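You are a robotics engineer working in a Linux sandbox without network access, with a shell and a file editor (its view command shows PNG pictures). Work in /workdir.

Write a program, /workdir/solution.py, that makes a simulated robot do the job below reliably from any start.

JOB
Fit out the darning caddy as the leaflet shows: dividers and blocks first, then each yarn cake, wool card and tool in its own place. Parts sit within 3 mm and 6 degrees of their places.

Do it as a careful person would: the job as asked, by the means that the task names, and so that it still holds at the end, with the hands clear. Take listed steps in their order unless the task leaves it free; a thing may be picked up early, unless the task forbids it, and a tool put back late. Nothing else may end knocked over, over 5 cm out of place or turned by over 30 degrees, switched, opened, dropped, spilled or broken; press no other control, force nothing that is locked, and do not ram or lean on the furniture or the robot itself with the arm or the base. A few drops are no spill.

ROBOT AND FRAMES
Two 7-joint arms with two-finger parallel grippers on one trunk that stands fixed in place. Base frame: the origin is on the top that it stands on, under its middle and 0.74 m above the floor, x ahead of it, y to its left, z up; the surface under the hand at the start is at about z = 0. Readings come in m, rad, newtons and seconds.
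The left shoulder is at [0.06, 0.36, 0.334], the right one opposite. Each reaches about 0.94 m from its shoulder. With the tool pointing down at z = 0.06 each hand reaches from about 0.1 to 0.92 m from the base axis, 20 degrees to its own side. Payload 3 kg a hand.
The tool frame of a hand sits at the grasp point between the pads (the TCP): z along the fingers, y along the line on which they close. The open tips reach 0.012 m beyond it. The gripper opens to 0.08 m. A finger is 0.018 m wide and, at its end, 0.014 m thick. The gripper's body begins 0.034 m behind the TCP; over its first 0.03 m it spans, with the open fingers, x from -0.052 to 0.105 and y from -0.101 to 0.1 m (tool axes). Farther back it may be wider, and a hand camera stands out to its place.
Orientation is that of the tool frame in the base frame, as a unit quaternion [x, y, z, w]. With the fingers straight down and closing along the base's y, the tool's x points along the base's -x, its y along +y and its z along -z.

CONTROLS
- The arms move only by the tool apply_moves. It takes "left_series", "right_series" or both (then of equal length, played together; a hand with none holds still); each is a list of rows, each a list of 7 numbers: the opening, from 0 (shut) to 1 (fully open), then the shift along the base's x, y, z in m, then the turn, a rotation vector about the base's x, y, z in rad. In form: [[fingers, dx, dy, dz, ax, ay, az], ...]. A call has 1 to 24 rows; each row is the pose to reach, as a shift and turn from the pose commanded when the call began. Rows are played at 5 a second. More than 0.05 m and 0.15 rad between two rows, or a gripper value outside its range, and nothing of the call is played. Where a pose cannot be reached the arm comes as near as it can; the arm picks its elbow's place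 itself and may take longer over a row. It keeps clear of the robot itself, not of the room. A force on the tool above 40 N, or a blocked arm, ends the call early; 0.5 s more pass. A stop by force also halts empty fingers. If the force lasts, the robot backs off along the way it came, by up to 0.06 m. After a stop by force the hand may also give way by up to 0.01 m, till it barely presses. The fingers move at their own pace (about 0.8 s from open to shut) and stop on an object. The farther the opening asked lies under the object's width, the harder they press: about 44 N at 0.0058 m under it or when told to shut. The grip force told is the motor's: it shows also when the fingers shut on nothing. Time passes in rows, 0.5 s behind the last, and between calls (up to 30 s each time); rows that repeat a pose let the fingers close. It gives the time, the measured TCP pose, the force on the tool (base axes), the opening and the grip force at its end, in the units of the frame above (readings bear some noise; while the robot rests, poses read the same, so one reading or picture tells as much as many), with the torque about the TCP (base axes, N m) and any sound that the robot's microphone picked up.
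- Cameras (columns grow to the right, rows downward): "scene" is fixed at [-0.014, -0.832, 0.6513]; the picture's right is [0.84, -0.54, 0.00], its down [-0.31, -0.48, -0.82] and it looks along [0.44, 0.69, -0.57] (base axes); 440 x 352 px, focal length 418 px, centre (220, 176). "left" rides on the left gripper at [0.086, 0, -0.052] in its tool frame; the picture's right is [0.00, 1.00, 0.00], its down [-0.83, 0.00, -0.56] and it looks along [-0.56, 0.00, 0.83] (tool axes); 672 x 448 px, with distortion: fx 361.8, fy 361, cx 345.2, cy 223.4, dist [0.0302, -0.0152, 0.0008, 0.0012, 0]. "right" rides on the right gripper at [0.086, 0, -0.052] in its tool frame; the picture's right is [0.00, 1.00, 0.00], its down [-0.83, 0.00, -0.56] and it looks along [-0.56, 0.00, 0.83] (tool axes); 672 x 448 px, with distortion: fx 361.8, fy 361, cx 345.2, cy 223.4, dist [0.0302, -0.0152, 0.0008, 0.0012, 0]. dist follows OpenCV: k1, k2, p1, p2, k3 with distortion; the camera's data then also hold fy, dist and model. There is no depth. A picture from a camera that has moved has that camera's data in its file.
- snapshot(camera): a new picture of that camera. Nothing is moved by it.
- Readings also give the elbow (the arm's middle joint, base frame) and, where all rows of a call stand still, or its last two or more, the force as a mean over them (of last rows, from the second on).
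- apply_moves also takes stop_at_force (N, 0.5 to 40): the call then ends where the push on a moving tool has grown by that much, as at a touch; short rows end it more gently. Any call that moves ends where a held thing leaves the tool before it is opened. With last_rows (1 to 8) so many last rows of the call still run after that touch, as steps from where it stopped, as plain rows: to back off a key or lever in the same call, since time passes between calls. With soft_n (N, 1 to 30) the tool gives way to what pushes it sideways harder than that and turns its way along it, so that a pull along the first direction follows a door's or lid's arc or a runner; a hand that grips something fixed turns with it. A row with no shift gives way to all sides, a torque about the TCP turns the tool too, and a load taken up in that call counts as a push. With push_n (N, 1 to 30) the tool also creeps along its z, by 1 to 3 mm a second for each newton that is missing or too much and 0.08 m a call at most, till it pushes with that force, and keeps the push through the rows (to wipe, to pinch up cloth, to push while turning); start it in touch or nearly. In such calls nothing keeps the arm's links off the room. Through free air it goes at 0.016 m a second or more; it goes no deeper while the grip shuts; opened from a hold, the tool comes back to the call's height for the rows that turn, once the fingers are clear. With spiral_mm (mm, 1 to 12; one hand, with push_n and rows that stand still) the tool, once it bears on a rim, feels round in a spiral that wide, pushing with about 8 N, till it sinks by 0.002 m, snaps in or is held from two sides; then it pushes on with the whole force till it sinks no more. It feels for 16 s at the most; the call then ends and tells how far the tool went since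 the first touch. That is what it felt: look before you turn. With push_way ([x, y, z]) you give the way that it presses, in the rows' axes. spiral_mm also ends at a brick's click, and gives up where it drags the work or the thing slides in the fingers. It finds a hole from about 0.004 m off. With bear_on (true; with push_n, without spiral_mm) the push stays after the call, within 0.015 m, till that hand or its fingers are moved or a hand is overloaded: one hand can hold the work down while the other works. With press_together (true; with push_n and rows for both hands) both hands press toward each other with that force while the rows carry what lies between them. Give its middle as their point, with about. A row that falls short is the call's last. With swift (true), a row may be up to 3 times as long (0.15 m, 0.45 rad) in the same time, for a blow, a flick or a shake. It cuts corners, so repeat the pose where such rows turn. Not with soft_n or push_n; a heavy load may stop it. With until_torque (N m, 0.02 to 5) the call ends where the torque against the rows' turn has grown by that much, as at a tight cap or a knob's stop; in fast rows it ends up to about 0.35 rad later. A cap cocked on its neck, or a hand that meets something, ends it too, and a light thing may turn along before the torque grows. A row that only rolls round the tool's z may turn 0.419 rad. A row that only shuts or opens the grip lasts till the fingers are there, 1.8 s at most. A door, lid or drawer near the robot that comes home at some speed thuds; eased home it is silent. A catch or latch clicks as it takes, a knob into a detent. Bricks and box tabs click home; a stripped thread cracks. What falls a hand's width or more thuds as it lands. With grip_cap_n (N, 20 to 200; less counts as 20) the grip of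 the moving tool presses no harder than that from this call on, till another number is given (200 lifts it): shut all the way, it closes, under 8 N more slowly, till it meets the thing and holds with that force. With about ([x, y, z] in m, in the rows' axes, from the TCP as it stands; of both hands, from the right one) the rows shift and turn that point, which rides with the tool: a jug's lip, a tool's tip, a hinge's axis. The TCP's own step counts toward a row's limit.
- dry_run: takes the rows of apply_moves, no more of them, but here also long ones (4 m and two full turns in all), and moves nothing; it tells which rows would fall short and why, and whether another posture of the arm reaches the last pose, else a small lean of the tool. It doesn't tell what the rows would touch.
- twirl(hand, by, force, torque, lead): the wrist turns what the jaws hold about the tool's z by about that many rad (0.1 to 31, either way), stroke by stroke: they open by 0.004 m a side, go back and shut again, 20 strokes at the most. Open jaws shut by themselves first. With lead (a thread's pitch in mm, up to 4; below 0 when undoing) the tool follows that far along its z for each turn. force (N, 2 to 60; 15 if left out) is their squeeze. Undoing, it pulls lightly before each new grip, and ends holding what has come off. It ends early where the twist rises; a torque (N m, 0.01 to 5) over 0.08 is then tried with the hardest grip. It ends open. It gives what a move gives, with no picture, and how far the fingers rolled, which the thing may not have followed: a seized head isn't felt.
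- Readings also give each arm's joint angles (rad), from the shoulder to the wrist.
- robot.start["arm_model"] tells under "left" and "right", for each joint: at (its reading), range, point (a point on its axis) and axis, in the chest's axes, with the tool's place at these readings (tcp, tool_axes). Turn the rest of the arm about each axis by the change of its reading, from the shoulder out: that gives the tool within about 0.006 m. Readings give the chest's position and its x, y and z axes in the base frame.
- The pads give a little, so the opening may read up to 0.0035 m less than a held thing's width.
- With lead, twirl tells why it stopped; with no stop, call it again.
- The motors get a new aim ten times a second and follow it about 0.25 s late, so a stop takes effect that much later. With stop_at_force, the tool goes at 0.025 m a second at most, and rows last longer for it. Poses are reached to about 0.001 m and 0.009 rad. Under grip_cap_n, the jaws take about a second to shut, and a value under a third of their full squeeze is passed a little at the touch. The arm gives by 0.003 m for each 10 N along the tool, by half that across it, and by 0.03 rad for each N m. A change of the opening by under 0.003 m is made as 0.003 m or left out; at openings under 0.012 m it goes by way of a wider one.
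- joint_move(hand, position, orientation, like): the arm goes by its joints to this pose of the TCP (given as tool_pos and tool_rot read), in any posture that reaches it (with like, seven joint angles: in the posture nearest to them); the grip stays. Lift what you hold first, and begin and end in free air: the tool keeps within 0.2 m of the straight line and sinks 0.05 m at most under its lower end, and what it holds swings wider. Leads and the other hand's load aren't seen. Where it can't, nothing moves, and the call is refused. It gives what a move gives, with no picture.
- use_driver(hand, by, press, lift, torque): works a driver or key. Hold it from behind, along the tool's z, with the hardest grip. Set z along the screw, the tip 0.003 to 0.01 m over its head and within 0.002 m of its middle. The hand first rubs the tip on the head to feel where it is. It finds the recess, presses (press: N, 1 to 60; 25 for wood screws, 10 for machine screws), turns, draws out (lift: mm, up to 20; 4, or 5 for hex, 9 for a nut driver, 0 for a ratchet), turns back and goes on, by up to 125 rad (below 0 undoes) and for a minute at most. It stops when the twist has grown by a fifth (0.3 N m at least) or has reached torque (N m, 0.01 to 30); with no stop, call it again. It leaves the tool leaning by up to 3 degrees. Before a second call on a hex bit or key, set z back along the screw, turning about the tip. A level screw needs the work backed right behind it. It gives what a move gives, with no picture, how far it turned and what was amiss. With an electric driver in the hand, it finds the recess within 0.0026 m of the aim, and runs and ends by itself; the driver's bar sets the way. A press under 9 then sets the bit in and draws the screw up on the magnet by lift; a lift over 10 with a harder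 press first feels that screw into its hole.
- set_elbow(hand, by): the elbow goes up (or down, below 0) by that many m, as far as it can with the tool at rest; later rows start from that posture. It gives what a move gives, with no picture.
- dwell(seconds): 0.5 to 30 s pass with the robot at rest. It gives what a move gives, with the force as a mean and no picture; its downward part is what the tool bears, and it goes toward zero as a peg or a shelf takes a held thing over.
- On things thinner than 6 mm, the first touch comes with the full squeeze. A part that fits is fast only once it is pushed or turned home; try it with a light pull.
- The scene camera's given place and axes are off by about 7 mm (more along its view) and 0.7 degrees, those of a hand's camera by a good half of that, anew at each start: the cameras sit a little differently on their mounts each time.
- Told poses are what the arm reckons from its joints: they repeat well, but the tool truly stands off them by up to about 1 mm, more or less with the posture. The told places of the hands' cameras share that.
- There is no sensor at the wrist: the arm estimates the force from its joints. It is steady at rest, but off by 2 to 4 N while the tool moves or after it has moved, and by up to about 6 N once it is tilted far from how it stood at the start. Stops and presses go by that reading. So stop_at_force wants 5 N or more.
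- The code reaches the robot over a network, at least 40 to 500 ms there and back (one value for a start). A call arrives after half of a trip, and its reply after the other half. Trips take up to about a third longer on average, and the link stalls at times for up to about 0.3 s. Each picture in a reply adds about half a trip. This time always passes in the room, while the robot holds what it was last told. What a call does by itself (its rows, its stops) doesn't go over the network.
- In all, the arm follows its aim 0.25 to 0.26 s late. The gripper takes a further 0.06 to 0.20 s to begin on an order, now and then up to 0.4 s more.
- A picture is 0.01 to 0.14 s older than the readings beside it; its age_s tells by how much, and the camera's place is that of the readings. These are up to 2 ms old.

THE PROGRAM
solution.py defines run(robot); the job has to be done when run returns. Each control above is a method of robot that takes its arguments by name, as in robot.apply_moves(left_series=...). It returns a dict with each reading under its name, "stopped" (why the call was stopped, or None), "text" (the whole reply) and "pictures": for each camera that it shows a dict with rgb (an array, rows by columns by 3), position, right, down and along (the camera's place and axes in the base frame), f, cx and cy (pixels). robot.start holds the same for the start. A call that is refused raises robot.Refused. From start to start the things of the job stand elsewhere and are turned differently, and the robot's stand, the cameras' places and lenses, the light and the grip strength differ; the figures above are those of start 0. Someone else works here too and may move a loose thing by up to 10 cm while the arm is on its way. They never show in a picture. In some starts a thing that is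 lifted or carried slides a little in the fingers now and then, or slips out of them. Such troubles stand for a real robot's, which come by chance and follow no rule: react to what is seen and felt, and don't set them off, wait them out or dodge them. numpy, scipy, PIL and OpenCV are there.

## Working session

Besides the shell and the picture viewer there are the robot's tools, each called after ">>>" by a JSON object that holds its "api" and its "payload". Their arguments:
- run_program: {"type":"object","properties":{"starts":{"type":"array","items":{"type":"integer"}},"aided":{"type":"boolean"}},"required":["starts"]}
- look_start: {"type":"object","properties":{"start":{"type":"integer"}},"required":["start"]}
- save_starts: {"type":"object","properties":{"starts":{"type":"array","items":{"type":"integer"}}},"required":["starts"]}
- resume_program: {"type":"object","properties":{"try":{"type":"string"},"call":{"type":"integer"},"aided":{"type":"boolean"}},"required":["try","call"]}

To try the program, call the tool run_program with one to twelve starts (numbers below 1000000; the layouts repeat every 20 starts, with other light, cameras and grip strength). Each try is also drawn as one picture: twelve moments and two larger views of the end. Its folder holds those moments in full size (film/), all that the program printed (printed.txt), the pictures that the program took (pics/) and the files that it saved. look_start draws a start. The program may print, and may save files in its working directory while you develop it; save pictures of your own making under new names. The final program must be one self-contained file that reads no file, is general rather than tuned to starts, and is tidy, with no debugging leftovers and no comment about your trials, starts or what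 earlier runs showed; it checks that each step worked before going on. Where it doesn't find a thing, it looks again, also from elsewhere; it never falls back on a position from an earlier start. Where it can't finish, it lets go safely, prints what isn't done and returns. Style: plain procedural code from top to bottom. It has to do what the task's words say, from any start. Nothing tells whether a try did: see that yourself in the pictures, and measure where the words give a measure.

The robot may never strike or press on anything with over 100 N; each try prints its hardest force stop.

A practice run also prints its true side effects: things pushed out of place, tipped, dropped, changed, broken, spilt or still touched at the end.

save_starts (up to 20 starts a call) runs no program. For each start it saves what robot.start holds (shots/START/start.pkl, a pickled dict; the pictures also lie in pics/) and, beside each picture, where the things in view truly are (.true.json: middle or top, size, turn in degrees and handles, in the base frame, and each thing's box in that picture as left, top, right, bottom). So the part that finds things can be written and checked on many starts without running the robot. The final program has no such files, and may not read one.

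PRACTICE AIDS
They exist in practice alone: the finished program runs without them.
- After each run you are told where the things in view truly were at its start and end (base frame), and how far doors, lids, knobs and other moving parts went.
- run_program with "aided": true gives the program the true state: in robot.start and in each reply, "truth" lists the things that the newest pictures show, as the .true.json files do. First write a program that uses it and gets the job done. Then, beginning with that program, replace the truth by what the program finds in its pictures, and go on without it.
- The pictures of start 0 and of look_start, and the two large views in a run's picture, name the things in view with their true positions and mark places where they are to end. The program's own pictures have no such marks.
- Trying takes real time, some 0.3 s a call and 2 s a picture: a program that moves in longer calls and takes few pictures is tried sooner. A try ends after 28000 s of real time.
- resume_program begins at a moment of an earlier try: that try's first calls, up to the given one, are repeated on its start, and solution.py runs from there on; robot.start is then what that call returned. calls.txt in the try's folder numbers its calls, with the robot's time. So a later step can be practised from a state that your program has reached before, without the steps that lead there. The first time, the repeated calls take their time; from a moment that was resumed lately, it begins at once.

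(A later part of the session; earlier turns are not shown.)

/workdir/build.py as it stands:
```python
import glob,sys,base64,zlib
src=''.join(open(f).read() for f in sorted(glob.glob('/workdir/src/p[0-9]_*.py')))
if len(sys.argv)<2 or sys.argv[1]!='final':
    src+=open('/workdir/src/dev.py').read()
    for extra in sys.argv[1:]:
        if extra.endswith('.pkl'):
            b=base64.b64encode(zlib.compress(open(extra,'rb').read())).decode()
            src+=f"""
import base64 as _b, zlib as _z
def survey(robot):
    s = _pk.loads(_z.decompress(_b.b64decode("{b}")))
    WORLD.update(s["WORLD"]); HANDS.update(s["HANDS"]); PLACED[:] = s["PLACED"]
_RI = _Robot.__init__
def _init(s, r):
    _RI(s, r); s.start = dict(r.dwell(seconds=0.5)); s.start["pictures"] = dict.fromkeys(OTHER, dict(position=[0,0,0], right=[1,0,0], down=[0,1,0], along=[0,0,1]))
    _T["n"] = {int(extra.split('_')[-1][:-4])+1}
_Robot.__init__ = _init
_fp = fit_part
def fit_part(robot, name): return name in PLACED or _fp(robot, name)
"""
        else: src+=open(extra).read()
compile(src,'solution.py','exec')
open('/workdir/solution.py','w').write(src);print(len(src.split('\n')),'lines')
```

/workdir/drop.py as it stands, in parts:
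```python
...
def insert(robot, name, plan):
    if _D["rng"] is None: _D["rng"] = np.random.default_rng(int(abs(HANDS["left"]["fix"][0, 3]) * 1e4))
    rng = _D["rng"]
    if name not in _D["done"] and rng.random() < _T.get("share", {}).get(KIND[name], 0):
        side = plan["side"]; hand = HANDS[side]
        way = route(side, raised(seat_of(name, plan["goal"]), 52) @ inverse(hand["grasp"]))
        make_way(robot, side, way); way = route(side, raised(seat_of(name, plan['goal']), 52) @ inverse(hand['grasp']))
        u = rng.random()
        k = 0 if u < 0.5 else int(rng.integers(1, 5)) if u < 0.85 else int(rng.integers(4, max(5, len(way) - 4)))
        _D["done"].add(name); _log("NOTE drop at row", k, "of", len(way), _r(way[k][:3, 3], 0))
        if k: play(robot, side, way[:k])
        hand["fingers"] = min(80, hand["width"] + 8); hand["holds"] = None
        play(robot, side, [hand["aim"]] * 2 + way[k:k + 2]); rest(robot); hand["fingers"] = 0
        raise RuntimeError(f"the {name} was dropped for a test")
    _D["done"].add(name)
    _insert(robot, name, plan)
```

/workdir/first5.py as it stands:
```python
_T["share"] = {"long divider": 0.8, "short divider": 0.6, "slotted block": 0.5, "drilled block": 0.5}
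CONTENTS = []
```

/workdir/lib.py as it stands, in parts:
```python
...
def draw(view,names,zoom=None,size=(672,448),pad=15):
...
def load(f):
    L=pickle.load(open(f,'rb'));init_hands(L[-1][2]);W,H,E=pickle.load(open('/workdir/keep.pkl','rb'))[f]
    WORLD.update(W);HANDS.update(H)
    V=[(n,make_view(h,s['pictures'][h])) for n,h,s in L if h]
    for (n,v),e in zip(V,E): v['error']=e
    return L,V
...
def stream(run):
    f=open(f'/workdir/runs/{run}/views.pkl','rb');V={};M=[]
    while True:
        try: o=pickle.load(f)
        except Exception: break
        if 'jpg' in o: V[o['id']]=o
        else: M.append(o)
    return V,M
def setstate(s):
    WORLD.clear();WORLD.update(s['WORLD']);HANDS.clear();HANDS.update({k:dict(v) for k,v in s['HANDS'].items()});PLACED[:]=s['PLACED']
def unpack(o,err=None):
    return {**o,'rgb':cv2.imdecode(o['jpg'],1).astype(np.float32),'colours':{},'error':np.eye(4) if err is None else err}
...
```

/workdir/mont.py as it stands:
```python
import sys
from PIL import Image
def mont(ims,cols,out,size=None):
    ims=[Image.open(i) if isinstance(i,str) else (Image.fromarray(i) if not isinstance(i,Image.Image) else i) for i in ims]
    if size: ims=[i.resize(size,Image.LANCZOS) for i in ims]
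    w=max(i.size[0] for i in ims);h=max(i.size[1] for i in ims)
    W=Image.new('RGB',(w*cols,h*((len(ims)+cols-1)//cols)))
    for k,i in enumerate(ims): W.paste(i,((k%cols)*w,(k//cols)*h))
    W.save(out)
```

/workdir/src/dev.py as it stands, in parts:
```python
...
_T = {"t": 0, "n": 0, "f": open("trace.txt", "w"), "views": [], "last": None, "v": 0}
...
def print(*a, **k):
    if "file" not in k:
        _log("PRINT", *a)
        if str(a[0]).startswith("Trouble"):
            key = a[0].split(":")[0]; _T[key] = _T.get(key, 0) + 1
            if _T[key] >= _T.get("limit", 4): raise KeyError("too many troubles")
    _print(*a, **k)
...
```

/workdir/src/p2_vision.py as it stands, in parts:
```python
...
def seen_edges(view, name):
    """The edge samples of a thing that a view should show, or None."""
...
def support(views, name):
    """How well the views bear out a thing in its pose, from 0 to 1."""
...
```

```bash
cd /workdir && cut -c1-260 runs/044_start175/trace.txt | grep -v "^  \|Traceback" | head -40
```

```text
[377 0s] PART drilled block
[405 846s]   find drilled block True [565.9 531.3 37.3 yaw 92.5 tilt 102.8] 0.46 v 0 8
[405 846s]   find drilled block True [384.7 -70.8 51.8 yaw -10.5 tilt 45.5] 0.92 v 0 8
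[417 891s]   find drilled block True [385.0 -70.1 51.2 yaw -10.2 tilt 45.9] 0.94 v 8 3
[417 891s] NOTE confirm drilled block True [391.0, -85.0, 67.0] tilt 46 
[417 891s] NOTE again drilled block True [391.0, -85.0, 67.0] tilt 46 
[419 891s] PLAN drilled block [385.0 -70.1 51.2 yaw -10.2 tilt 45.9] right cost 2.4 open 80.0 rel 72.0 drop 4 final True grip [0.0, 10.8, 42.3] pitch 5 take [435.0, 38.0, 86.0, -12.0, 31.0, -29.0] leave [385.0, 47.0, 61.0, -2.0, 0.0, 5.0]
[423 929s]   still drilled block True [384.4 -70.1 51.1 yaw -10.3 tilt 45.6] v11 s=0.89
[426 934s]   shut 58.4 [1.4, 0.3, 3.1]
[427 936s]   took op 58.4
[427 936s]   rim 48
[430 942s]   caddy check 0.86
[436 952s]   watcher [371.0, 90.0, 251.0] [-19.0, 0.0, -25.0]
[438 952s]   grasp v14 s=0.83 moved [-0.4, -0.5, 1.4] [-0.1, 0.7, -0.0]
[438 952s]   meas v14 s=0.83 dx=-1.37 dy=[0.04, 0.24] z=[72.4, 71.5] tilt=0.7 F=[1.5, -1.5, -0.2] lag=[-0.9, 0.5, 0.0] op=58.4 cad=[355.1, -29.1, 9.2],-0.15 gr=[-0.1, 11.2, 41.1]
[443 958s]   meas v16 s=0.84 dx=-0.44 dy=[0.97, 0.71] z=[51.0, 51.1] tilt=0.1 F=[2.6, -0.5, 0.0] lag=[0.1, 0.3, 0.2] op=58.4 cad=[355.4, -29.2, 8.9],-0.14 gr=[0.0, 10.9, 41.5]
[447 962s]   meas v18 s=0.85 dx=-0.41 dy=[-0.29, -0.33] z=[50.9, 50.6] tilt=0.2 F=[0.9, -1.8, 0.0] lag=[-0.2, 0.2, -0.5] op=58.4 cad=[355.5, -29.2, 9.1],-0.13 gr=[-0.2, 11.0, 41.0]
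[451 966s]   meas v20 s=0.84 dx=-0.63 dy=[-0.28, -0.28] z=[46.1, 45.7] tilt=0.3 F=[0.0, -0.1, 0.4] lag=[-0.6, 0.1, 0.4] op=58.4 cad=[355.3, -29.2, 9.2],-0.11 gr=[-0.2, 10.9, 40.8]
[452 972s]   sunk True 4 3.5 F [1.8, -0.5, 1.1]
[458 978s]   meas v22 s=0.92 dx=-0.31 dy=[-0.81, -0.78] z=[0.2, 0.2] tilt=0.3 F=[2.3, -1.6, -1.3] lag=[-0.4, -0.2, -0.3] op=72.3 cad=[355.3, -29.1, 9.1],-0.16
[458 978s] DONE drilled block cpu 192
KeyError: 'enough'

[458 978s] END cpu 192 MB 265
```

```bash
cd /workdir && for f in runs/*/trace.txt; do d=$(dirname $f); if grep -q "slipped out" $f && ! grep -q "_D = " $d/solution.py; then grep -B4 "PRINT.*slipped out" $f | grep -E "stopped in row|PRINT.*slipped" | sed -e 's/reply apply_moves stopped//' -e 's/: the held.*//' -e 's/PRINT Trouble with the //' -e 's/: the .*//' | tr '\n' ' ' | cut -c1-230 | sed "s|^|$(basename $d) |"; echo " => $(tail -1 $d/printed.txt | cut -c1-40)"; fi; done | grep -v '^$' | paste -sd' ' | sed 's/ \(0[0-9][0-9]_start\)/\n\1/g'
```

```text
016_start5 [183 328s]    in row 7 (right hand) [184 331s] slotted block   => 
018_start48 [151 262s]    in row 6 (left hand) [151 262s] right short divider [258 438s]    in row 7 (left hand) [259 442s] drilled block   => All parts are in their places.
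021_start21 [153 272s]    in row 6 (right hand) [153 272s] right short divider   => 
024_start18 [231 433s]    in row 4 (right hand) [231 433s] drilled block [416 820s]    in row 5 (right hand) [416 820s] mushroom   => All parts are in their places.
024_start27 [190 347s]    in row 6 (left hand) [190 347s] slotted block [191 350s] slotted block [266 479s]    in row 6 (right hand) [266 479s] drilled block [267 482s] drilled block   => All parts are in their places.
024_start63 [392 733s]   reply apply_moves heard: thud | stopped in row 9 (left hand) [392 733s] mushroom   => All parts are in their places.
027_start103 [115 246s]    in row 5 (left hand) [115 246s] left short divider   => All parts are in their places.
028_start107 [212 403s]    in row 7 (left hand) [212 403s] slotted block   => All parts are in their places.
029_start115 [187 425s]    in row 4 (left hand) [188 427s] slotted block   => All parts are in their places.
029_start128 [290 532s]    in row 7 (right hand) [291 534s] drilled block   => All parts are in their places.
032_start136 [548 1027s]   reply apply_moves heard: thud | stopped in row 12 (right hand) [548 1027s] green card   => All parts are in their places.
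036_start167 [240 455s]    in row 17 (right hand) [240 455s] drilled block [389 851s]   reply apply_moves heard: thud | stopped in row 7 (right hand) [389 851s] drilled block [835 1734s] crochet hook   => All parts are in their places.
038_start163 [436 1006s]    in row 3 (right hand) [436 1006s] mushroom [565 1386s]    in row 20 (right hand) [565 1386s] mushroom   => 
039_start163 [436 1007s]    in row 7 (right hand) [436 1007s] mushroom   => 
043_start171 [261 540s]    in row 7 (left hand) [262 542s] drilled block   => All parts are in their places.
043_start175 [252 426s]    in row 10 (right hand) [252 426s] drilled block   => 
```

```bash
cd /workdir && python3 - <<'E'
s=open('drop.py').read()
s=s.replace('''        u = rng.random()
''','''        u = 1 if _T.get("far") else rng.random()
''').replace("max(5, len(way) - 4)","max(5, len(way) - 1)")
open('drop.py','w').write(s)
open('far.py','w').write('_T["far"] = True\n')
E
python3 build.py drop.py first5.py far.py
```

```text
2190 lines
```

>>> {"api": "run_program", "payload": {"starts": [176,177,178,179,180,181], "aided": true}}

```text
start 176: the program ran to its end; ended at 1386 s after 490 calls; force stops 0; side effects: none; picture: runs/045_start176/film.png
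truly, at the start (base frame, m): long divider middle [0.378, 0.31, 0.039], turned -90.0 degrees; short divider middle [0.34, 0.31, 0.038], turned -90.0 degrees; short divider middle [0.302, 0.31, 0.038], turned -90.0 degrees; yarn cake middle [0.559, 0.323, 0.033], turned 80.0 degrees; yarn cake middle [0.506, 0.41, 0.033], turned -132.0 degrees; yarn cake middle [0.421, 0.166, 0.033], turned 116.0 degrees; slotted block middle [0.502, 0.228, 0.031], turned 170.0 degrees; drilled block middle [0.508, -0.082, 0.031], turned 25.0 degrees; small darning mushroom middle [0.384, -0.426, 0.051], turned 1.0 degrees; darning wool card middle [0.473, -0.301, 0.044], turned -90.0 degrees; darning wool card middle [0.473, -0.169, 0.044], turned -90.0 degrees; darning wool card middle [0.473, -0.235, 0.044], turned -90.0 degrees; short loom pick middle [0.345, -0.286, 0.058], turned -90.0 degrees; short crochet hook middle [0.345, -0.154, 0.058], turned -90.0 degrees; latch hook middle [0.345, -0.242, 0.058], turned -90.0 degrees; needle case middle [0.345, -0.198, 0.05], turned -90.0 degrees
truly, at the end (base frame, m): long divider middle [0.355, 0.02, 0.043], turned 90.0 degrees; short divider middle [0.506, 0.107, 0.011], turned 0.0 degrees; short divider middle [0.355, 0.05, 0.042], turned -180.0 degrees; yarn cake middle [0.559, 0.323, 0.033], turned 80.0 degrees; yarn cake middle [0.506, 0.41, 0.033], turned -132.0 degrees; yarn cake middle [0.421, 0.166, 0.033], turned 116.0 degrees; slotted block middle [0.502, 0.228, 0.031], turned 170.0 degrees; drilled block middle [0.508, -0.082, 0.031], turned 25.0 degrees; small darning mushroom middle [0.384, -0.426, 0.051], turned 1.0 degrees; darning wool card middle [0.473, -0.301, 0.044], turned -90.0 degrees; darning wool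 card middle [0.473, -0.169, 0.044], turned -90.0 degrees; darning wool card middle [0.473, -0.235, 0.044], turned -90.0 degrees; short loom pick middle [0.345, -0.286, 0.058], turned -90.0 degrees; short crochet hook middle [0.345, -0.154, 0.058], turned -90.0 degrees; latch hook middle [0.345, -0.242, 0.058], turned -90.0 degrees; needle case middle [0.345, -0.198, 0.05], turned -90.0 degrees
Trouble with the long divider: the long divider was dropped for a test.
Trouble with the right short divider: the right short divider was dropped for a test.
Trouble with the right short divider: neither hand can take the right short divider as it lies.
Trouble with the right short divider: neither hand can take the right short divider as it lies.
Trouble with the right short divider: neither hand can take the right short divider as it lies.
ble with the {name}: {error}.")
    ~~~~~^^^^^^^^^^^^^^^^^^^^^^^^^^^^^^^^^^^^^^
  File "solution.py", line 2135, in print
    if _T[key] >= _T.get("limit", 4): raise KeyError("too many troubles")
                                      ^^^^^^^^^^^^^^^^^^^^^^^^^^^^^^^^^^^
KeyError: 'too many troubles'

start 177: the program ran to its end; ended at 1777 s after 622 calls; force stops 1, the hardest at 40 N; side effects: none; picture: runs/045_start177/film.png
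truly, at the start (base frame, m): long divider middle [0.328, 0.41, 0.039], turned -90.0 degrees; short divider middle [0.29, 0.41, 0.038], turned -90.0 degrees; short divider middle [0.252, 0.41, 0.038], turned -90.0 degrees; yarn cake middle [0.42, 0.377, 0.033], turned -105.0 degrees; yarn cake middle [0.507, 0.488, 0.033], turned -45.0 degrees; yarn cake middle [0.392, 0.26, 0.033], turned -80.0 degrees; slotted block middle [0.472, 0.2, 0.031], turned -101.0 degrees; drilled block middle [0.448, 0.02, 0.031], turned -138.0 degrees; small darning mushroom middle [0.492, -0.194, 0.051], turned 174.0 degrees; darning wool card middle [0.423, -0.201, 0.044], turned -90.0 degrees; darning wool card middle [0.423, -0.069, 0.044], turned -90.0 degrees; darning wool card middle [0.423, -0.135, 0.044], turned -90.0 degrees; short crochet hook middle [0.295, -0.054, 0.058], turned -90.0 degrees; needle case middle [0.295, -0.098, 0.05], turned -90.0 degrees; caddy leaflet middle [0.625, 0.12, 0.133], turned -90.0 degrees; card stand middle [0.425, -0.135, 0.021], turned -90.0 degrees
truly, at the end (base frame, m): long divider middle [0.305, 0.12, 0.043], turned -90.0 degrees; short divider middle [0.305, 0.15, 0.042], turned 0.0 degrees; short divider middle [0.327, 0.292, 0.034], turned -131.0 degrees; yarn cake middle [0.42, 0.377, 0.033], turned -105.0 degrees; yarn cake middle [0.507, 0.488, 0.033], turned -45.0 degrees; yarn cake middle [0.392, 0.26, 0.033], turned -80.0 degrees; slotted block middle [0.472, 0.2, 0.031], turned -101.0 degrees; drilled block middle [0.448, 0.02, 0.031], turned -138.0 degrees; small darning mushroom middle [0.492, -0.194, 0.051], turned 174.0 degrees; darning wool card middle [0.423, -0.201, 0.044], turned -90.0 degrees; darning wool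 card middle [0.423, -0.069, 0.044], turned -90.0 degrees; darning wool card middle [0.423, -0.135, 0.044], turned -90.0 degrees; short loom pick middle [0.295, -0.186, 0.058], turned -90.0 degrees; short crochet hook middle [0.295, -0.054, 0.058], turned -90.0 degrees; latch hook middle [0.295, -0.142, 0.058], turned -90.0 degrees; needle case middle [0.295, -0.098, 0.05], turned -90.0 degrees
Trouble with the long divider: the long divider was dropped for a test.
Trouble with the left short divider: the left short divider was dropped for a test.
Trouble with the left short divider: the left short divider slipped out of the fingers.
Trouble with the left short divider: it found no way there; nothing moved.
Trouble with the right short divider: the right short divider was dropped for a test.
Trouble with the right short divider: neither hand can take the right short divider as it lies.
Trouble with the right short divider: neither hand can take the right short divider as it lies.
Trouble with the right short divider: neither hand can take the right short divider as it lies.
ble with the {name}: {error}.")
    ~~~~~^^^^^^^^^^^^^^^^^^^^^^^^^^^^^^^^^^^^^^
  File "solution.py", line 2135, in print
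    if _T[key] >= _T.get("limit", 4): raise KeyError("too many troubles")
                                      ^^^^^^^^^^^^^^^^^^^^^^^^^^^^^^^^^^^
KeyError: 'too many troubles'

start 178: the program ran to its end; ended at 896 s after 437 calls; force stops 0; side effects: none; picture: runs/045_start178/film.png
truly, at the start (base frame, m): long divider middle [0.378, 0.21, 0.039], turned -90.0 degrees; short divider middle [0.34, 0.21, 0.038], turned -90.0 degrees; short divider middle [0.302, 0.21, 0.038], turned -90.0 degrees; yarn cake middle [0.521, 0.243, 0.033], turned 129.0 degrees; yarn cake middle [0.454, 0.36, 0.033], turned -91.0 degrees; yarn cake middle [0.5, 0.112, 0.033], turned -173.0 degrees; slotted block middle [0.535, 0.011, 0.031], turned 180.0 degrees; drilled block middle [0.504, -0.16, 0.031], turned -178.0 degrees; small darning mushroom middle [0.442, -0.523, 0.051], turned -135.0 degrees; darning wool card middle [0.474, -0.401, 0.044], turned -90.0 degrees; darning wool card middle [0.474, -0.269, 0.044], turned -90.0 degrees; darning wool card middle [0.474, -0.335, 0.044], turned -90.0 degrees; short loom pick middle [0.345, -0.386, 0.058], turned -90.0 degrees; short crochet hook middle [0.345, -0.254, 0.058], turned -90.0 degrees; latch hook middle [0.345, -0.342, 0.058], turned -90.0 degrees; needle case middle [0.345, -0.298, 0.05], turned -90.0 degrees
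truly, at the end (base frame, m): long divider middle [0.355, -0.08, 0.043], turned -90.0 degrees; short divider middle [0.355, -0.11, 0.042], turned 180.0 degrees; short divider middle [0.356, -0.05, 0.042], turned 180.0 degrees; yarn cake middle [0.521, 0.243, 0.033], turned 129.0 degrees; yarn cake middle [0.454, 0.36, 0.033], turned -91.0 degrees; yarn cake middle [0.5, 0.112, 0.033], turned -173.0 degrees; slotted block middle [0.323, -0.02, 0.039], turned -90.0 degrees; drilled block middle [0.323, -0.139, 0.039], turned -90.0 degrees; small darning mushroom middle [0.442, -0.523, 0.051], turned -135.0 degrees; darning wool card middle [0.474, -0.401, 0.044], turned -90.0 degrees; darning wool card middle [0.474, -0.269, 0.044], turned -90.0 degrees; darning wool card middle [0.474, -0.335, 0.044], turned -90.0 degrees; short loom pick middle [0.345, -0.386, 0.058], turned -90.0 degrees; short crochet hook middle [0.345, -0.254, 0.058], turned -90.0 degrees; latch hook middle [0.345, -0.342, 0.058], turned -90.0 degrees; needle case middle [0.345, -0.298, 0.05], turned -90.0 degrees
Trouble with the long divider: the long divider was dropped for a test.
Trouble with the drilled block: the drilled block was dropped for a test.
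Not done: teal cake, red cake, yellow cake, mushroom, green card, pink card, blue card, latch hook, crochet hook, loom pick, needle case.

start 179: the program ran to its end; ended at 913 s after 473 calls; force stops 0; side effects: none; picture: runs/045_start179/film.png
truly, at the start (base frame, m): long divider middle [0.328, 0.26, 0.039], turned -90.0 degrees; short divider middle [0.29, 0.26, 0.038], turned -90.0 degrees; short divider middle [0.252, 0.26, 0.038], turned -90.0 degrees; yarn cake middle [0.455, 0.41, 0.033], turned 119.0 degrees; yarn cake middle [0.449, 0.116, 0.033], turned 135.0 degrees; slotted block middle [0.438, 0.028, 0.031], turned -70.0 degrees; drilled block middle [0.476, -0.136, 0.031], turned -88.0 degrees; small darning mushroom middle [0.385, -0.479, 0.051], turned 36.0 degrees; darning wool card middle [0.423, -0.351, 0.044], turned -90.0 degrees; darning wool card middle [0.423, -0.219, 0.044], turned -90.0 degrees; darning wool card middle [0.423, -0.285, 0.044], turned -90.0 degrees; short loom pick middle [0.295, -0.336, 0.058], turned -90.0 degrees; latch hook middle [0.295, -0.292, 0.058], turned -90.0 degrees; needle case middle [0.295, -0.248, 0.05], turned -90.0 degrees; caddy leaflet middle [0.625, -0.03, 0.133], turned -90.0 degrees; card stand middle [0.425, -0.285, 0.021], turned -90.0 degrees
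truly, at the end (base frame, m): long divider middle [0.305, -0.03, 0.043], turned -89.0 degrees; short divider middle [0.305, -0.06, 0.042], turned -180.0 degrees; short divider middle [0.304, 0.0, 0.042], turned 0.0 degrees; yarn cake middle [0.449, 0.116, 0.033], turned 135.0 degrees; slotted block middle [0.272, 0.03, 0.039], turned -89.0 degrees; drilled block middle [0.274, -0.09, 0.039], turned -90.0 degrees; small darning mushroom middle [0.385, -0.479, 0.051], turned 36.0 degrees; darning wool card middle [0.423, -0.351, 0.044], turned -90.0 degrees; darning wool card middle [0.423, -0.219, 0.044], turned -90.0 degrees; darning wool card middle [0.423, -0.285, 0.044], turned -90.0 degrees; short loom pick middle [0.295, -0.336, 0.058], turned -90.0 degrees; short crochet hook middle [0.295, -0.204, 0.058], turned -90.0 degrees; latch hook middle [0.295, -0.292, 0.058], turned -90.0 degrees; needle case middle [0.295, -0.248, 0.05], turned -90.0 degrees; yellow jumper middle [0.312, 0.586, 0.028], its own corners (two of the hem, then the upper outer ends) [[0.409, 0.573, 0.01], [0.227, 0.496, 0.008], [0.266, 0.57, 0.008], [0.307, 0.64, 0.009]], the middle of its top edge [0.327, 0.518, 0.006], 20% lying open; canvas basket middle [0.31, 0.584, 0.035], turned -90.0 degrees
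Trouble with the long divider: the long divider was dropped for a test.
Trouble with the left short divider: the left short divider was dropped for a test.
Trouble with the slotted block: the slotted block was dropped for a test.
Not done: teal cake, red cake, yellow cake, mushroom, green card, pink card, blue card, latch hook, crochet hook, loom pick, needle case.

start 180: the program ran to its end; ended at 1267 s after 572 calls; force stops 0; side effects: none; picture: runs/045_start180/film.png
truly, at the start (base frame, m): yarn cake middle [0.524, 0.213, 0.033], turned 123.0 degrees; yarn cake middle [0.533, 0.333, 0.033], turned 70.0 degrees; yarn cake middle [0.509, 0.042, 0.033], turned -94.0 degrees; slotted block middle [0.5, -0.03, 0.031], turned -90.0 degrees; drilled block middle [0.505, -0.155, 0.031], turned -134.0 degrees; small darning mushroom middle [0.372, -0.526, 0.051], turned 39.0 degrees; darning wool card middle [0.473, -0.401, 0.044], turned -90.0 degrees; darning wool card middle [0.473, -0.269, 0.044], turned -90.0 degrees; darning wool card middle [0.473, -0.335, 0.044], turned -90.0 degrees; short loom pick middle [0.345, -0.386, 0.058], turned -90.0 degrees; short crochet hook middle [0.345, -0.254, 0.058], turned -90.0 degrees; latch hook middle [0.345, -0.342, 0.058], turned -90.0 degrees; needle case middle [0.345, -0.298, 0.05], turned -90.0 degrees; card stand middle [0.475, -0.335, 0.021], turned -90.0 degrees; tool stand middle [0.345, -0.32, 0.023], turned -90.0 degrees; caddy leaflet middle [0.683, -0.127, 0.133], turned -90.0 degrees
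truly, at the end (base frame, m): long divider middle [0.355, -0.08, 0.043], turned 90.0 degrees; short divider middle [0.356, -0.11, 0.042], turned 0.0 degrees; short divider middle [0.355, -0.05, 0.042], turned -180.0 degrees; yarn cake middle [0.524, 0.213, 0.033], turned 123.0 degrees; yarn cake middle [0.533, 0.333, 0.033], turned 70.0 degrees; yarn cake middle [0.509, 0.042, 0.033], turned -94.0 degrees; slotted block middle [0.324, -0.021, 0.039], turned -90.0 degrees; drilled block middle [0.323, -0.14, 0.039], turned -90.0 degrees; small darning mushroom middle [0.372, -0.526, 0.051], turned 39.0 degrees; darning wool card middle [0.473, -0.401, 0.044], turned -90.0 degrees; darning wool card middle [0.473, -0.269, 0.044], turned -90.0 degrees; darning wool card middle [0.473, -0.335, 0.044], turned -90.0 degrees; short loom pick middle [0.345, -0.386, 0.058], turned -90.0 degrees; short crochet hook middle [0.345, -0.254, 0.058], turned -90.0 degrees; latch hook middle [0.345, -0.342, 0.058], turned -90.0 degrees; needle case middle [0.345, -0.298, 0.05], turned -90.0 degrees
Trouble with the long divider: the long divider was dropped for a test.
Trouble with the left short divider: the left short divider was dropped for a test.
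Trouble with the right short divider: the right short divider slipped out of the fingers.
Trouble with the slotted block: the slotted block was dropped for a test.
Not done: teal cake, red cake, yellow cake, mushroom, green card, pink card, blue card, latch hook, crochet hook, loom pick, needle case.

start 181: the program ran to its end; ended at 883 s after 435 calls; force stops 0; side effects: none; picture: runs/045_start181/film.png
truly, at the start (base frame, m): long divider middle [0.328, 0.26, 0.039], turned -90.0 degrees; short divider middle [0.29, 0.26, 0.038], turned -90.0 degrees; short divider middle [0.252, 0.26, 0.038], turned -90.0 degrees; yarn cake middle [0.433, 0.214, 0.033], turned 90.0 degrees; yarn cake middle [0.38, 0.375, 0.033], turned -131.0 degrees; yarn cake middle [0.425, 0.15, 0.033], turned -90.0 degrees; slotted block middle [0.445, 0.063, 0.031], turned 41.0 degrees; drilled block middle [0.454, -0.123, 0.031], turned -171.0 degrees; small darning mushroom middle [0.393, -0.427, 0.051], turned 132.0 degrees; darning wool card middle [0.423, -0.351, 0.044], turned -90.0 degrees; darning wool card middle [0.423, -0.219, 0.044], turned -90.0 degrees; darning wool card middle [0.423, -0.285, 0.044], turned -90.0 degrees; short loom pick middle [0.295, -0.336, 0.058], turned -90.0 degrees; short crochet hook middle [0.295, -0.204, 0.058], turned -90.0 degrees; latch hook middle [0.295, -0.292, 0.058], turned -90.0 degrees; needle case middle [0.295, -0.248, 0.05], turned -90.0 degrees
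truly, at the end (base frame, m): long divider middle [0.305, -0.03, 0.043], turned -90.0 degrees; short divider middle [0.306, -0.06, 0.042], turned -180.0 degrees; short divider middle [0.305, 0.0, 0.042], turned -180.0 degrees; yarn cake middle [0.433, 0.214, 0.033], turned 90.0 degrees; yarn cake middle [0.38, 0.375, 0.033], turned -131.0 degrees; yarn cake middle [0.425, 0.15, 0.033], turned -90.0 degrees; slotted block middle [0.273, 0.029, 0.039], turned 90.0 degrees; drilled block middle [0.273, -0.091, 0.039], turned -90.0 degrees; small darning mushroom middle [0.393, -0.427, 0.051], turned 132.0 degrees; darning wool card middle [0.423, -0.351, 0.044], turned -90.0 degrees; darning wool card middle [0.423, -0.219, 0.044], turned -90.0 degrees; darning wool card middle [0.423, -0.285, 0.044], turned -90.0 degrees; short loom pick middle [0.295, -0.336, 0.058], turned -90.0 degrees; short crochet hook middle [0.295, -0.204, 0.058], turned -90.0 degrees; latch hook middle [0.295, -0.292, 0.058], turned -90.0 degrees; needle case middle [0.295, -0.248, 0.05], turned -90.0 degrees
Trouble with the slotted block: the slotted block was dropped for a test.
Trouble with the drilled block: the drilled block was dropped for a test.
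Not done: teal cake, red cake, yellow cake, mushroom, green card, pink card, blue card, latch hook, crochet hook, loom pick, needle case.
```

```bash
cd /workdir; for s in 176 177; do echo == $s; grep -E "NOTE|PRINT|PLAN|reply|find .* divider" runs/045_start$s/trace.txt | sed -n '/PLAN left short/,$p' | grep -v "NOTE both" | cut -c1-290; done
```

```text
== 176
[201 481s] PLAN left short divider [301.7 310.9 12.8 yaw 90.2 tilt 0.1] right cost 2.6 open 49.0 rel 39.0 drop 0 final True grip [0.0, 0.0, 47.0] pitch 0 take [713.0, 70.0, 60.0, 65.0, -0.0, 0.0] leave [506.0, 54.0, 64.0, -9.0, 0.0, -0.0]
[251 570s] PLAN right short divider [339.1 308.8 12.4 yaw 90.0 tilt 0.8] right cost 2.0 open 28.0 rel 18.0 drop 0 final True grip [-17.0, 0.0, 32.0] pitch 0 take [709.0, 67.0, 44.0, -22.0, 0.0, 0.0] leave [468.0, 48.0, 49.0, 87.0, 0.0, -0.0]
[258 585s] NOTE drop at row 5 of 24 [357.0, 243.0, 132.0]
[261 591s] PRINT Trouble with the right short divider: the right short divider was dropped for a test.
[291 656s]   find right short divider True [302.5 306.9 12.7 yaw 90.8 tilt 1.3] 0.48 v 77 8
[291 656s]   find right short divider True [351.2 280.6 28.4 yaw -97.9 tilt 92.7] 0.91 v 77 8
[303 706s]   find right short divider True [350.7 280.8 26.8 yaw -97.9 tilt 91.8] 0.93 v 85 3
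[303 706s] NOTE confirm right short divider True [326.0, 284.0, 26.0] tilt 92 truth d=[1.0, -1.0, 1.0] tilt 90
[303 706s] NOTE again right short divider True [326.0, 284.0, 26.0] tilt 92 truth d=[1.0, -1.0, 1.0] tilt 90
[307 744s] PLAN right short divider [350.7 280.8 26.8 yaw -97.9 tilt 91.8] left cost 8.8 open 54.0 rel 44.0 drop 0 final False grip [50.1, 13.9, 15.0] pitch 90 take [297.0, -25.0, 40.0, -27.0, 2.0, 10.0] leave [550.0, -26.0, 25.0, 71.0, -0.0, 10.0]
[320 776s]   reply apply_moves stopped in row 21 (left hand): the force on the tool changed by as much as was asked; the commanded pose now lies on the row's line, as far along as the tool got
[336 801s]   find right short divider True [505.3 133.8 11.0 yaw 0.1 tilt 90.0] 0.94 v 90 3
[336 801s] NOTE confirm right short divider True [505.0, 109.0, 11.0] tilt 90 truth d=[1.0, -2.0, -0.0] tilt 90
[340 840s]   reply dry_run right hand would fall short: row 16, 17, 18, 19, 20 (row 16: the arm would meet the other arm; short by 0.047 m and 0.541 rad; no clear posture reaches the last pose from here; it does with the tool turned by [0.14, 0.227, 0.0] rad about the base axes)
[344 844s]   reply dry_run right hand would fall short: row 16, 17, 18, 19, 20 (row 16: the arm would meet the other arm; short by 0.047 m and 0.541 rad; no clear posture reaches the last pose from here; it does with the tool turned by [0.14, 0.227, 0.0] rad about the base axes)
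[344 844s] PRINT Trouble with the right short divider: neither hand can take the right short divider as it lies.
[370 919s]   find right short divider True [306.9 305.5 12.8 yaw 90.4 tilt 1.7] 0.50 v 93 8
[370 919s]   find right short divider True [506.1 133.2 10.9 yaw 0.1 tilt 90.0] 0.87 v 93 8
[384 979s]   find right short divider True [505.4 133.7 11.0 yaw 0.1 tilt 90.0] 0.95 v 101 3
[384 979s] NOTE confirm right short divider True [505.0, 109.0, 11.0] tilt 90 truth d=[1.0, -2.0, -0.0] tilt 90
[384 979s] NOTE again right short divider True [505.0, 109.0, 11.0] tilt 90 truth d=[1.0, -2.0, -0.0] tilt 90
[389 1020s]   reply dry_run right hand would fall short: row 16, 17, 18, 19, 20 (row 16: the arm would meet the other arm; short by 0.037 m and 0.401 rad; no clear posture reaches the last pose from here; it does with the tool turned by [0.14, 0.227, 0.0] rad about the base axes)
[393 1024s]   reply dry_run right hand would fall short: row 16, 17, 18, 19, 20 (row 16: the arm would meet the other arm; short by 0.037 m and 0.401 rad; no clear posture reaches the last pose from here; it does with the tool turned by [0.14, 0.227, 0.0] rad about the base axes)
[393 1024s] PRINT Trouble with the right short divider: neither hand can take the right short divider as it lies.
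[419 1100s]   find right short divider True [340.5 317.8 12.9 yaw 90.6 tilt 2.3] 0.51 v 104 8
[419 1100s]   find right short divider True [506.0 133.2 10.9 yaw 0.1 tilt 89.9] 0.89 v 104 8
[433 1159s]   find right short divider True [505.4 133.8 11.0 yaw 0.1 tilt 90.0] 0.95 v 112 3
[433 1159s] NOTE confirm right short divider True [505.0, 109.0, 11.0] tilt 90 truth d=[1.0, -2.0, -0.0] tilt 90
[433 1159s] NOTE again right short divider True [505.0, 109.0, 11.0] tilt 90 truth d=[1.0, -2.0, -0.0] tilt 90
[437 1198s]   reply dry_run right hand would fall short: row 16, 17, 18, 19, 20 (row 16: the arm would meet the other arm; short by 0.048 m and 0.541 rad; no clear posture reaches the last pose from here; it does with the tool turned by [0.14, 0.227, 0.0] rad about the base axes)
[441 1202s]   reply dry_run right hand would fall short: row 16, 17, 18, 19, 20 (row 16: the arm would meet the other arm; short by 0.048 m and 0.541 rad; no clear posture reaches the last pose from here; it does with the tool turned by [0.14, 0.227, 0.0] rad about the base axes)
[441 1202s] PRINT Trouble with the right short divider: neither hand can take the right short divider as it lies.
[467 1281s]   find right short divider True [306.5 300.1 13.2 yaw 90.5 tilt 2.1] 0.47 v 115 8
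[467 1281s]   find right short divider True [505.9 133.3 11.0 yaw 0.1 tilt 90.0] 0.88 v 115 8
[481 1340s]   find right short divider True [505.3 133.7 11.0 yaw 0.1 tilt 90.0] 0.95 v 123 3
[481 1340s] NOTE confirm right short divider True [505.0, 109.0, 11.0] tilt 90 truth d=[1.0, -2.0, -0.0] tilt 90
[481 1340s] NOTE again right short divider True [505.0, 109.0, 11.0] tilt 90 truth d=[1.0, -2.0, -0.0] tilt 90
[486 1381s]   reply dry_run right hand would fall short: row 16, 17, 18, 19, 20 (row 16: the arm would meet the other arm; short by 0.037 m and 0.401 rad; no clear posture reaches the last pose from here; it does with the tool turned by [0.14, 0.227, 0.0] rad about the base axes)
[490 1385s]   reply dry_run right hand would fall short: row 16, 17, 18, 19, 20 (row 16: the arm would meet the other arm; short by 0.037 m and 0.401 rad; no clear posture reaches the last pose from here; it does with the tool turned by [0.14, 0.227, 0.0] rad about the base axes)
[490 1385s] PRINT Trouble with the right short divider: neither hand can take the right short divider as it lies.
== 177
[231 576s] PLAN left short divider [289.7 410.0 12.9 yaw 90.0 tilt 0.1] left cost 3.1 open 49.0 rel 39.0 drop 0 final True grip [0.0, 0.0, 47.0] pitch 30 take [235.0, 12.0, 60.0, 33.0, 0.0, 30.0] leave [321.0, -41.0, 64.0, -4.0, -0.0, 30.0]
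[239 596s] NOTE drop at row 5 of 18 [315.0, 360.0, 142.0]
[242 602s] PRINT Trouble with the left short divider: the left short divider was dropped for a test.
[270 658s]   find left short divider True [294.4 397.3 13.0 yaw 90.4 tilt 2.0] 0.54 v 45 8
[270 658s]   find left short divider True [310.9 376.6 26.9 yaw -103.5 tilt 87.7] 0.92 v 45 8
[282 708s]   find left short divider True [311.2 377.0 27.8 yaw 76.5 tilt 91.5] 0.94 v 53 3
[282 708s] NOTE confirm left short divider True [335.0, 371.0, 27.0] tilt 92 truth d=[-0.0, -0.0, -0.0] tilt 90
[282 708s] NOTE again left short divider True [335.0, 371.0, 27.0] tilt 92 truth d=[-0.0, -0.0, -0.0] tilt 90
[286 746s] PLAN left short divider [311.2 377.0 27.8 yaw 76.5 tilt 91.5] left cost 9.6 open 49.0 rel 39.0 drop 0 final False grip [-0.0, 14.1, 41.6] pitch 80 take [292.0, 1.0, 41.0, 30.0, -1.0, 12.0] leave [708.0, -66.0, 25.0, 21.0, -0.0, 10.0]
[295 767s]   reply apply_moves stopped in row 4 (left hand): the held thing left the tool; the commanded pose is now the measured one
[295 767s] PRINT Trouble with the left short divider: the left short divider slipped out of the fingers.
[323 823s]   find left short divider True [295.1 392.7 13.1 yaw -89.0 tilt 1.4] 0.51 v 57 8
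[323 823s]   find left short divider True [335.3 370.8 28.3 yaw -98.7 tilt 92.7] 0.91 v 57 8
[335 872s]   find left short divider True [335.2 371.7 29.1 yaw -98.7 tilt 96.0] 0.94 v 65 3
[335 872s] NOTE confirm left short divider True [311.0, 375.0, 27.0] tilt 96 truth d=[-1.0, -0.0, 0.0] tilt 90
[335 872s] NOTE again left short divider True [311.0, 375.0, 27.0] tilt 96 truth d=[-1.0, -0.0, 0.0] tilt 90
[338 908s] PLAN left short divider [335.2 371.7 29.1 yaw -98.7 tilt 96.0] right cost 10.9 open 37.0 rel 44.0 drop 0 final False grip [26.4, 13.7, 15.0] pitch 90 take [753.0, 70.0, 42.0, -33.0, -6.0, -8.0] leave [330.0, 18.0, 25.0, 117.0, 0.0, -10.0]
[341 916s] NOTE no room
[342 916s]   reply dry_run right hand would fall short: row 3, 4, 5, 6, 7, 8, 10, 11, 12 (row 3: the arm would meet the other arm; short by 0.009 m and 0.209 rad; no clear posture reaches the last pose from here; it does with the tool turned by [0.367, 0.314, 0.192] rad about the base a
[347 934s]   reply dry_run right hand would fall short: row 4, 5, 6, 7, 8, 9, 10, 11, 12 (row 4: the arm would meet the other arm; short by 0.082 m and 0.035 rad; no clear posture reaches the last pose from here; it does with the tool turned by [0.367, 0.314, 0.192] rad about the base a
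[348 934s]   reply dry_run right hand would fall short: row 4, 5, 6, 7, 8, 9, 10, 11, 12 (row 4: the arm would meet the other arm; short by 0.075 m and 0.017 rad; no clear posture reaches the last pose from here; it does with the tool turned by [0.384, 0.314, 0.157] rad about the base a
[351 945s]   reply dry_run right hand would fall short: row 4, 5, 6, 7, 8, 9, 10, 11, 12 (row 4: the arm would meet the other arm; short by 0.075 m and 0.017 rad; no clear posture reaches the last pose from here; it does with the tool turned by [0.384, 0.314, 0.157] rad about the base a
[353 945s] PLAN left short divider [334.2 373.5 26.6 yaw -98.7 tilt 90.5] right cost 10.4 open 54.0 rel 44.0 drop 0 final False grip [-26.0, 15.2, 15.0] pitch 90 take [806.0, 71.0, 42.0, -35.0, -0.0, -25.0] leave [281.0, 21.0, 26.0, 114.0, 0.0, -25.0]
[370 1013s]   reply apply_moves stopped in row 4 (right hand): the force on the tool passed its limit at 40 N (the readings are from after the stop); the commanded pose is now the measured one
[387 1046s]   find left short divider True [351.0 -246.0 10.9 yaw -0.1 tilt 90.0] 0.86 v 71 3
[387 1046s] NOTE confirm left short divider True [351.0, -271.0, 11.0] tilt 90 truth d=[1.0, -1.0, 0.0] tilt 90
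[389 1046s] PLAN left short divider [351.0 -246.0 10.9 yaw -0.1 tilt 90.0] right cost 11.2 open 49.0 rel 39.0 drop 0 final True grip [0.0, 15.5, 42.0] pitch 60 take [300.0, 14.0, 26.0, 31.0, -0.0, -30.0] leave [580.0, 65.0, 60.0, -20.0, 0.0, 60.0]
[395 1092s]   reply apply_moves stopped in row 6 (right hand): the force on the tool changed by as much as was asked; the commanded pose now lies on the row's line, as far along as the tool got
[399 1106s]   reply apply_moves right hand out of reach, approached as far as the arm can: row 9 (row 9: the arm would meet the other arm; short by 0.008 m and 0.017 rad)
[402 1116s] PRINT Trouble with the left short divider: it found no way there; nothing moved.
[414 1138s] NOTE again left short divider True [347.0, -642.0, 329.0] tilt 60 truth d=[0.0, -0.0, 3.0] tilt 60
[451 1229s] PLAN right short divider [253.3 410.1 12.8 yaw 90.7 tilt 0.1] left cost 3.5 open 49.0 rel 39.0 drop 0 final True grip [0.0, 0.0, 47.0] pitch 40 take [200.0, 15.0, 60.0, 31.0, -0.0, 40.0] leave [363.0, -48.0, 64.0, 3.0, -0.0, 40.0]
[458 1245s] NOTE drop at row 8 of 16 [332.0, 267.0, 137.0]
[461 1251s] PRINT Trouble with the right short divider: the right short divider was dropped for a test.
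[489 1309s]   find right short divider True [255.5 414.7 12.9 yaw 90.8 tilt 0.8] 0.51 v 90 8
[489 1309s]   find right short divider True [263.7 373.6 90.7 yaw -147.3 tilt 95.3] 0.90 v 90 8
[501 1357s]   find right short divider True [255.5 391.0 74.7 yaw -94.0 tilt 113.9] 0.94 v 98 3
[501 1357s] NOTE confirm right short divider True [255.0, 414.0, 65.0] tilt 114 truth d=[72.0, -122.0, -31.0] tilt 0
[501 1357s] NOTE again right short divider True [255.0, 414.0, 65.0] tilt 114 truth d=[72.0, -122.0, -31.0] tilt 0
[501 1357s] PRINT Trouble with the right short divider: neither hand can take the right short divider as it lies.
[529 1449s]   find right short divider True [256.0 400.4 12.9 yaw 91.0 tilt 0.8] 0.50 v 101 8
[529 1449s]   find right short divider True [263.0 398.6 86.8 yaw -143.1 tilt 83.8] 0.88 v 101 8
[541 1498s]   find right short divider True [287.9 385.1 71.8 yaw -79.1 tilt 113.6] 0.93 v 109 3
[541 1498s] NOTE confirm right short divider True [288.0, 408.0, 62.0] tilt 114 truth d=[39.0, -116.0, -28.0] tilt 0
[541 1498s] NOTE again right short divider True [288.0, 408.0, 62.0] tilt 114 truth d=[39.0, -116.0, -28.0] tilt 0
[541 1498s] PRINT Trouble with the right short divider: neither hand can take the right short divider as it lies.
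[569 1589s]   find right short divider True [255.8 401.2 13.0 yaw 90.8 tilt 0.5] 0.51 v 112 8
[569 1589s]   find right short divider True [263.4 378.8 88.6 yaw -156.3 tilt 93.6] 0.91 v 112 8
[581 1636s]   find right short divider True [286.5 387.9 87.4 yaw -80.6 tilt 117.9] 0.93 v 120 3
[581 1636s] NOTE confirm right short divider True [287.0, 410.0, 76.0] tilt 118 truth d=[40.0, -118.0, -42.0] tilt 0
[581 1636s] NOTE again right short divider True [287.0, 410.0, 76.0] tilt 118 truth d=[40.0, -118.0, -42.0] tilt 0
[581 1636s] PRINT Trouble with the right short divider: neither hand can take the right short divider as it lies.
[609 1728s]   find right short divider True [295.2 415.9 13.1 yaw -89.1 tilt 2.5] 0.53 v 123 8
[609 1728s]   find right short divider True [263.7 380.0 88.4 yaw -161.3 tilt 92.7] 0.91 v 123 8
[621 1776s]   find right short divider True [255.6 391.4 74.8 yaw -93.5 tilt 116.1] 0.93 v 131 3
[621 1776s] NOTE confirm right short divider True [255.0, 414.0, 64.0] tilt 116 truth d=[72.0, -122.0, -30.0] tilt 0
[621 1776s] NOTE again right short divider True [255.0, 414.0, 64.0] tilt 116 truth d=[72.0, -122.0, -30.0] tilt 0
[621 1776s] PRINT Trouble with the right short divider: neither hand can take the right short divider as it lies.
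```

```bash
cd /workdir && cat > t1.py <<'E'
from lib import *
V,M=stream('045_start177')
s=pickle.load(open('runs/045_start177/state_501.pkl','rb'))
out=[];name='right short divider'
for i in (90,91,92,98,99,100):
    setstate(s);v=unpack(V[i]); out.append(draw(v,[name]));print(i,support([v],name), len(seen_edges(v,name)['points']) if seen_edges(v,name) else 0)
mont(out,3,'v/a.png',(560,373))
E
python3 t1.py
```

```text
90 0.4334120885110818 57
91 0.43311377841880244 166
92 0.0 0
98 0.8911436658881202 140
99 0.9060806426647547 140
100 0.9046780738878895 140
```

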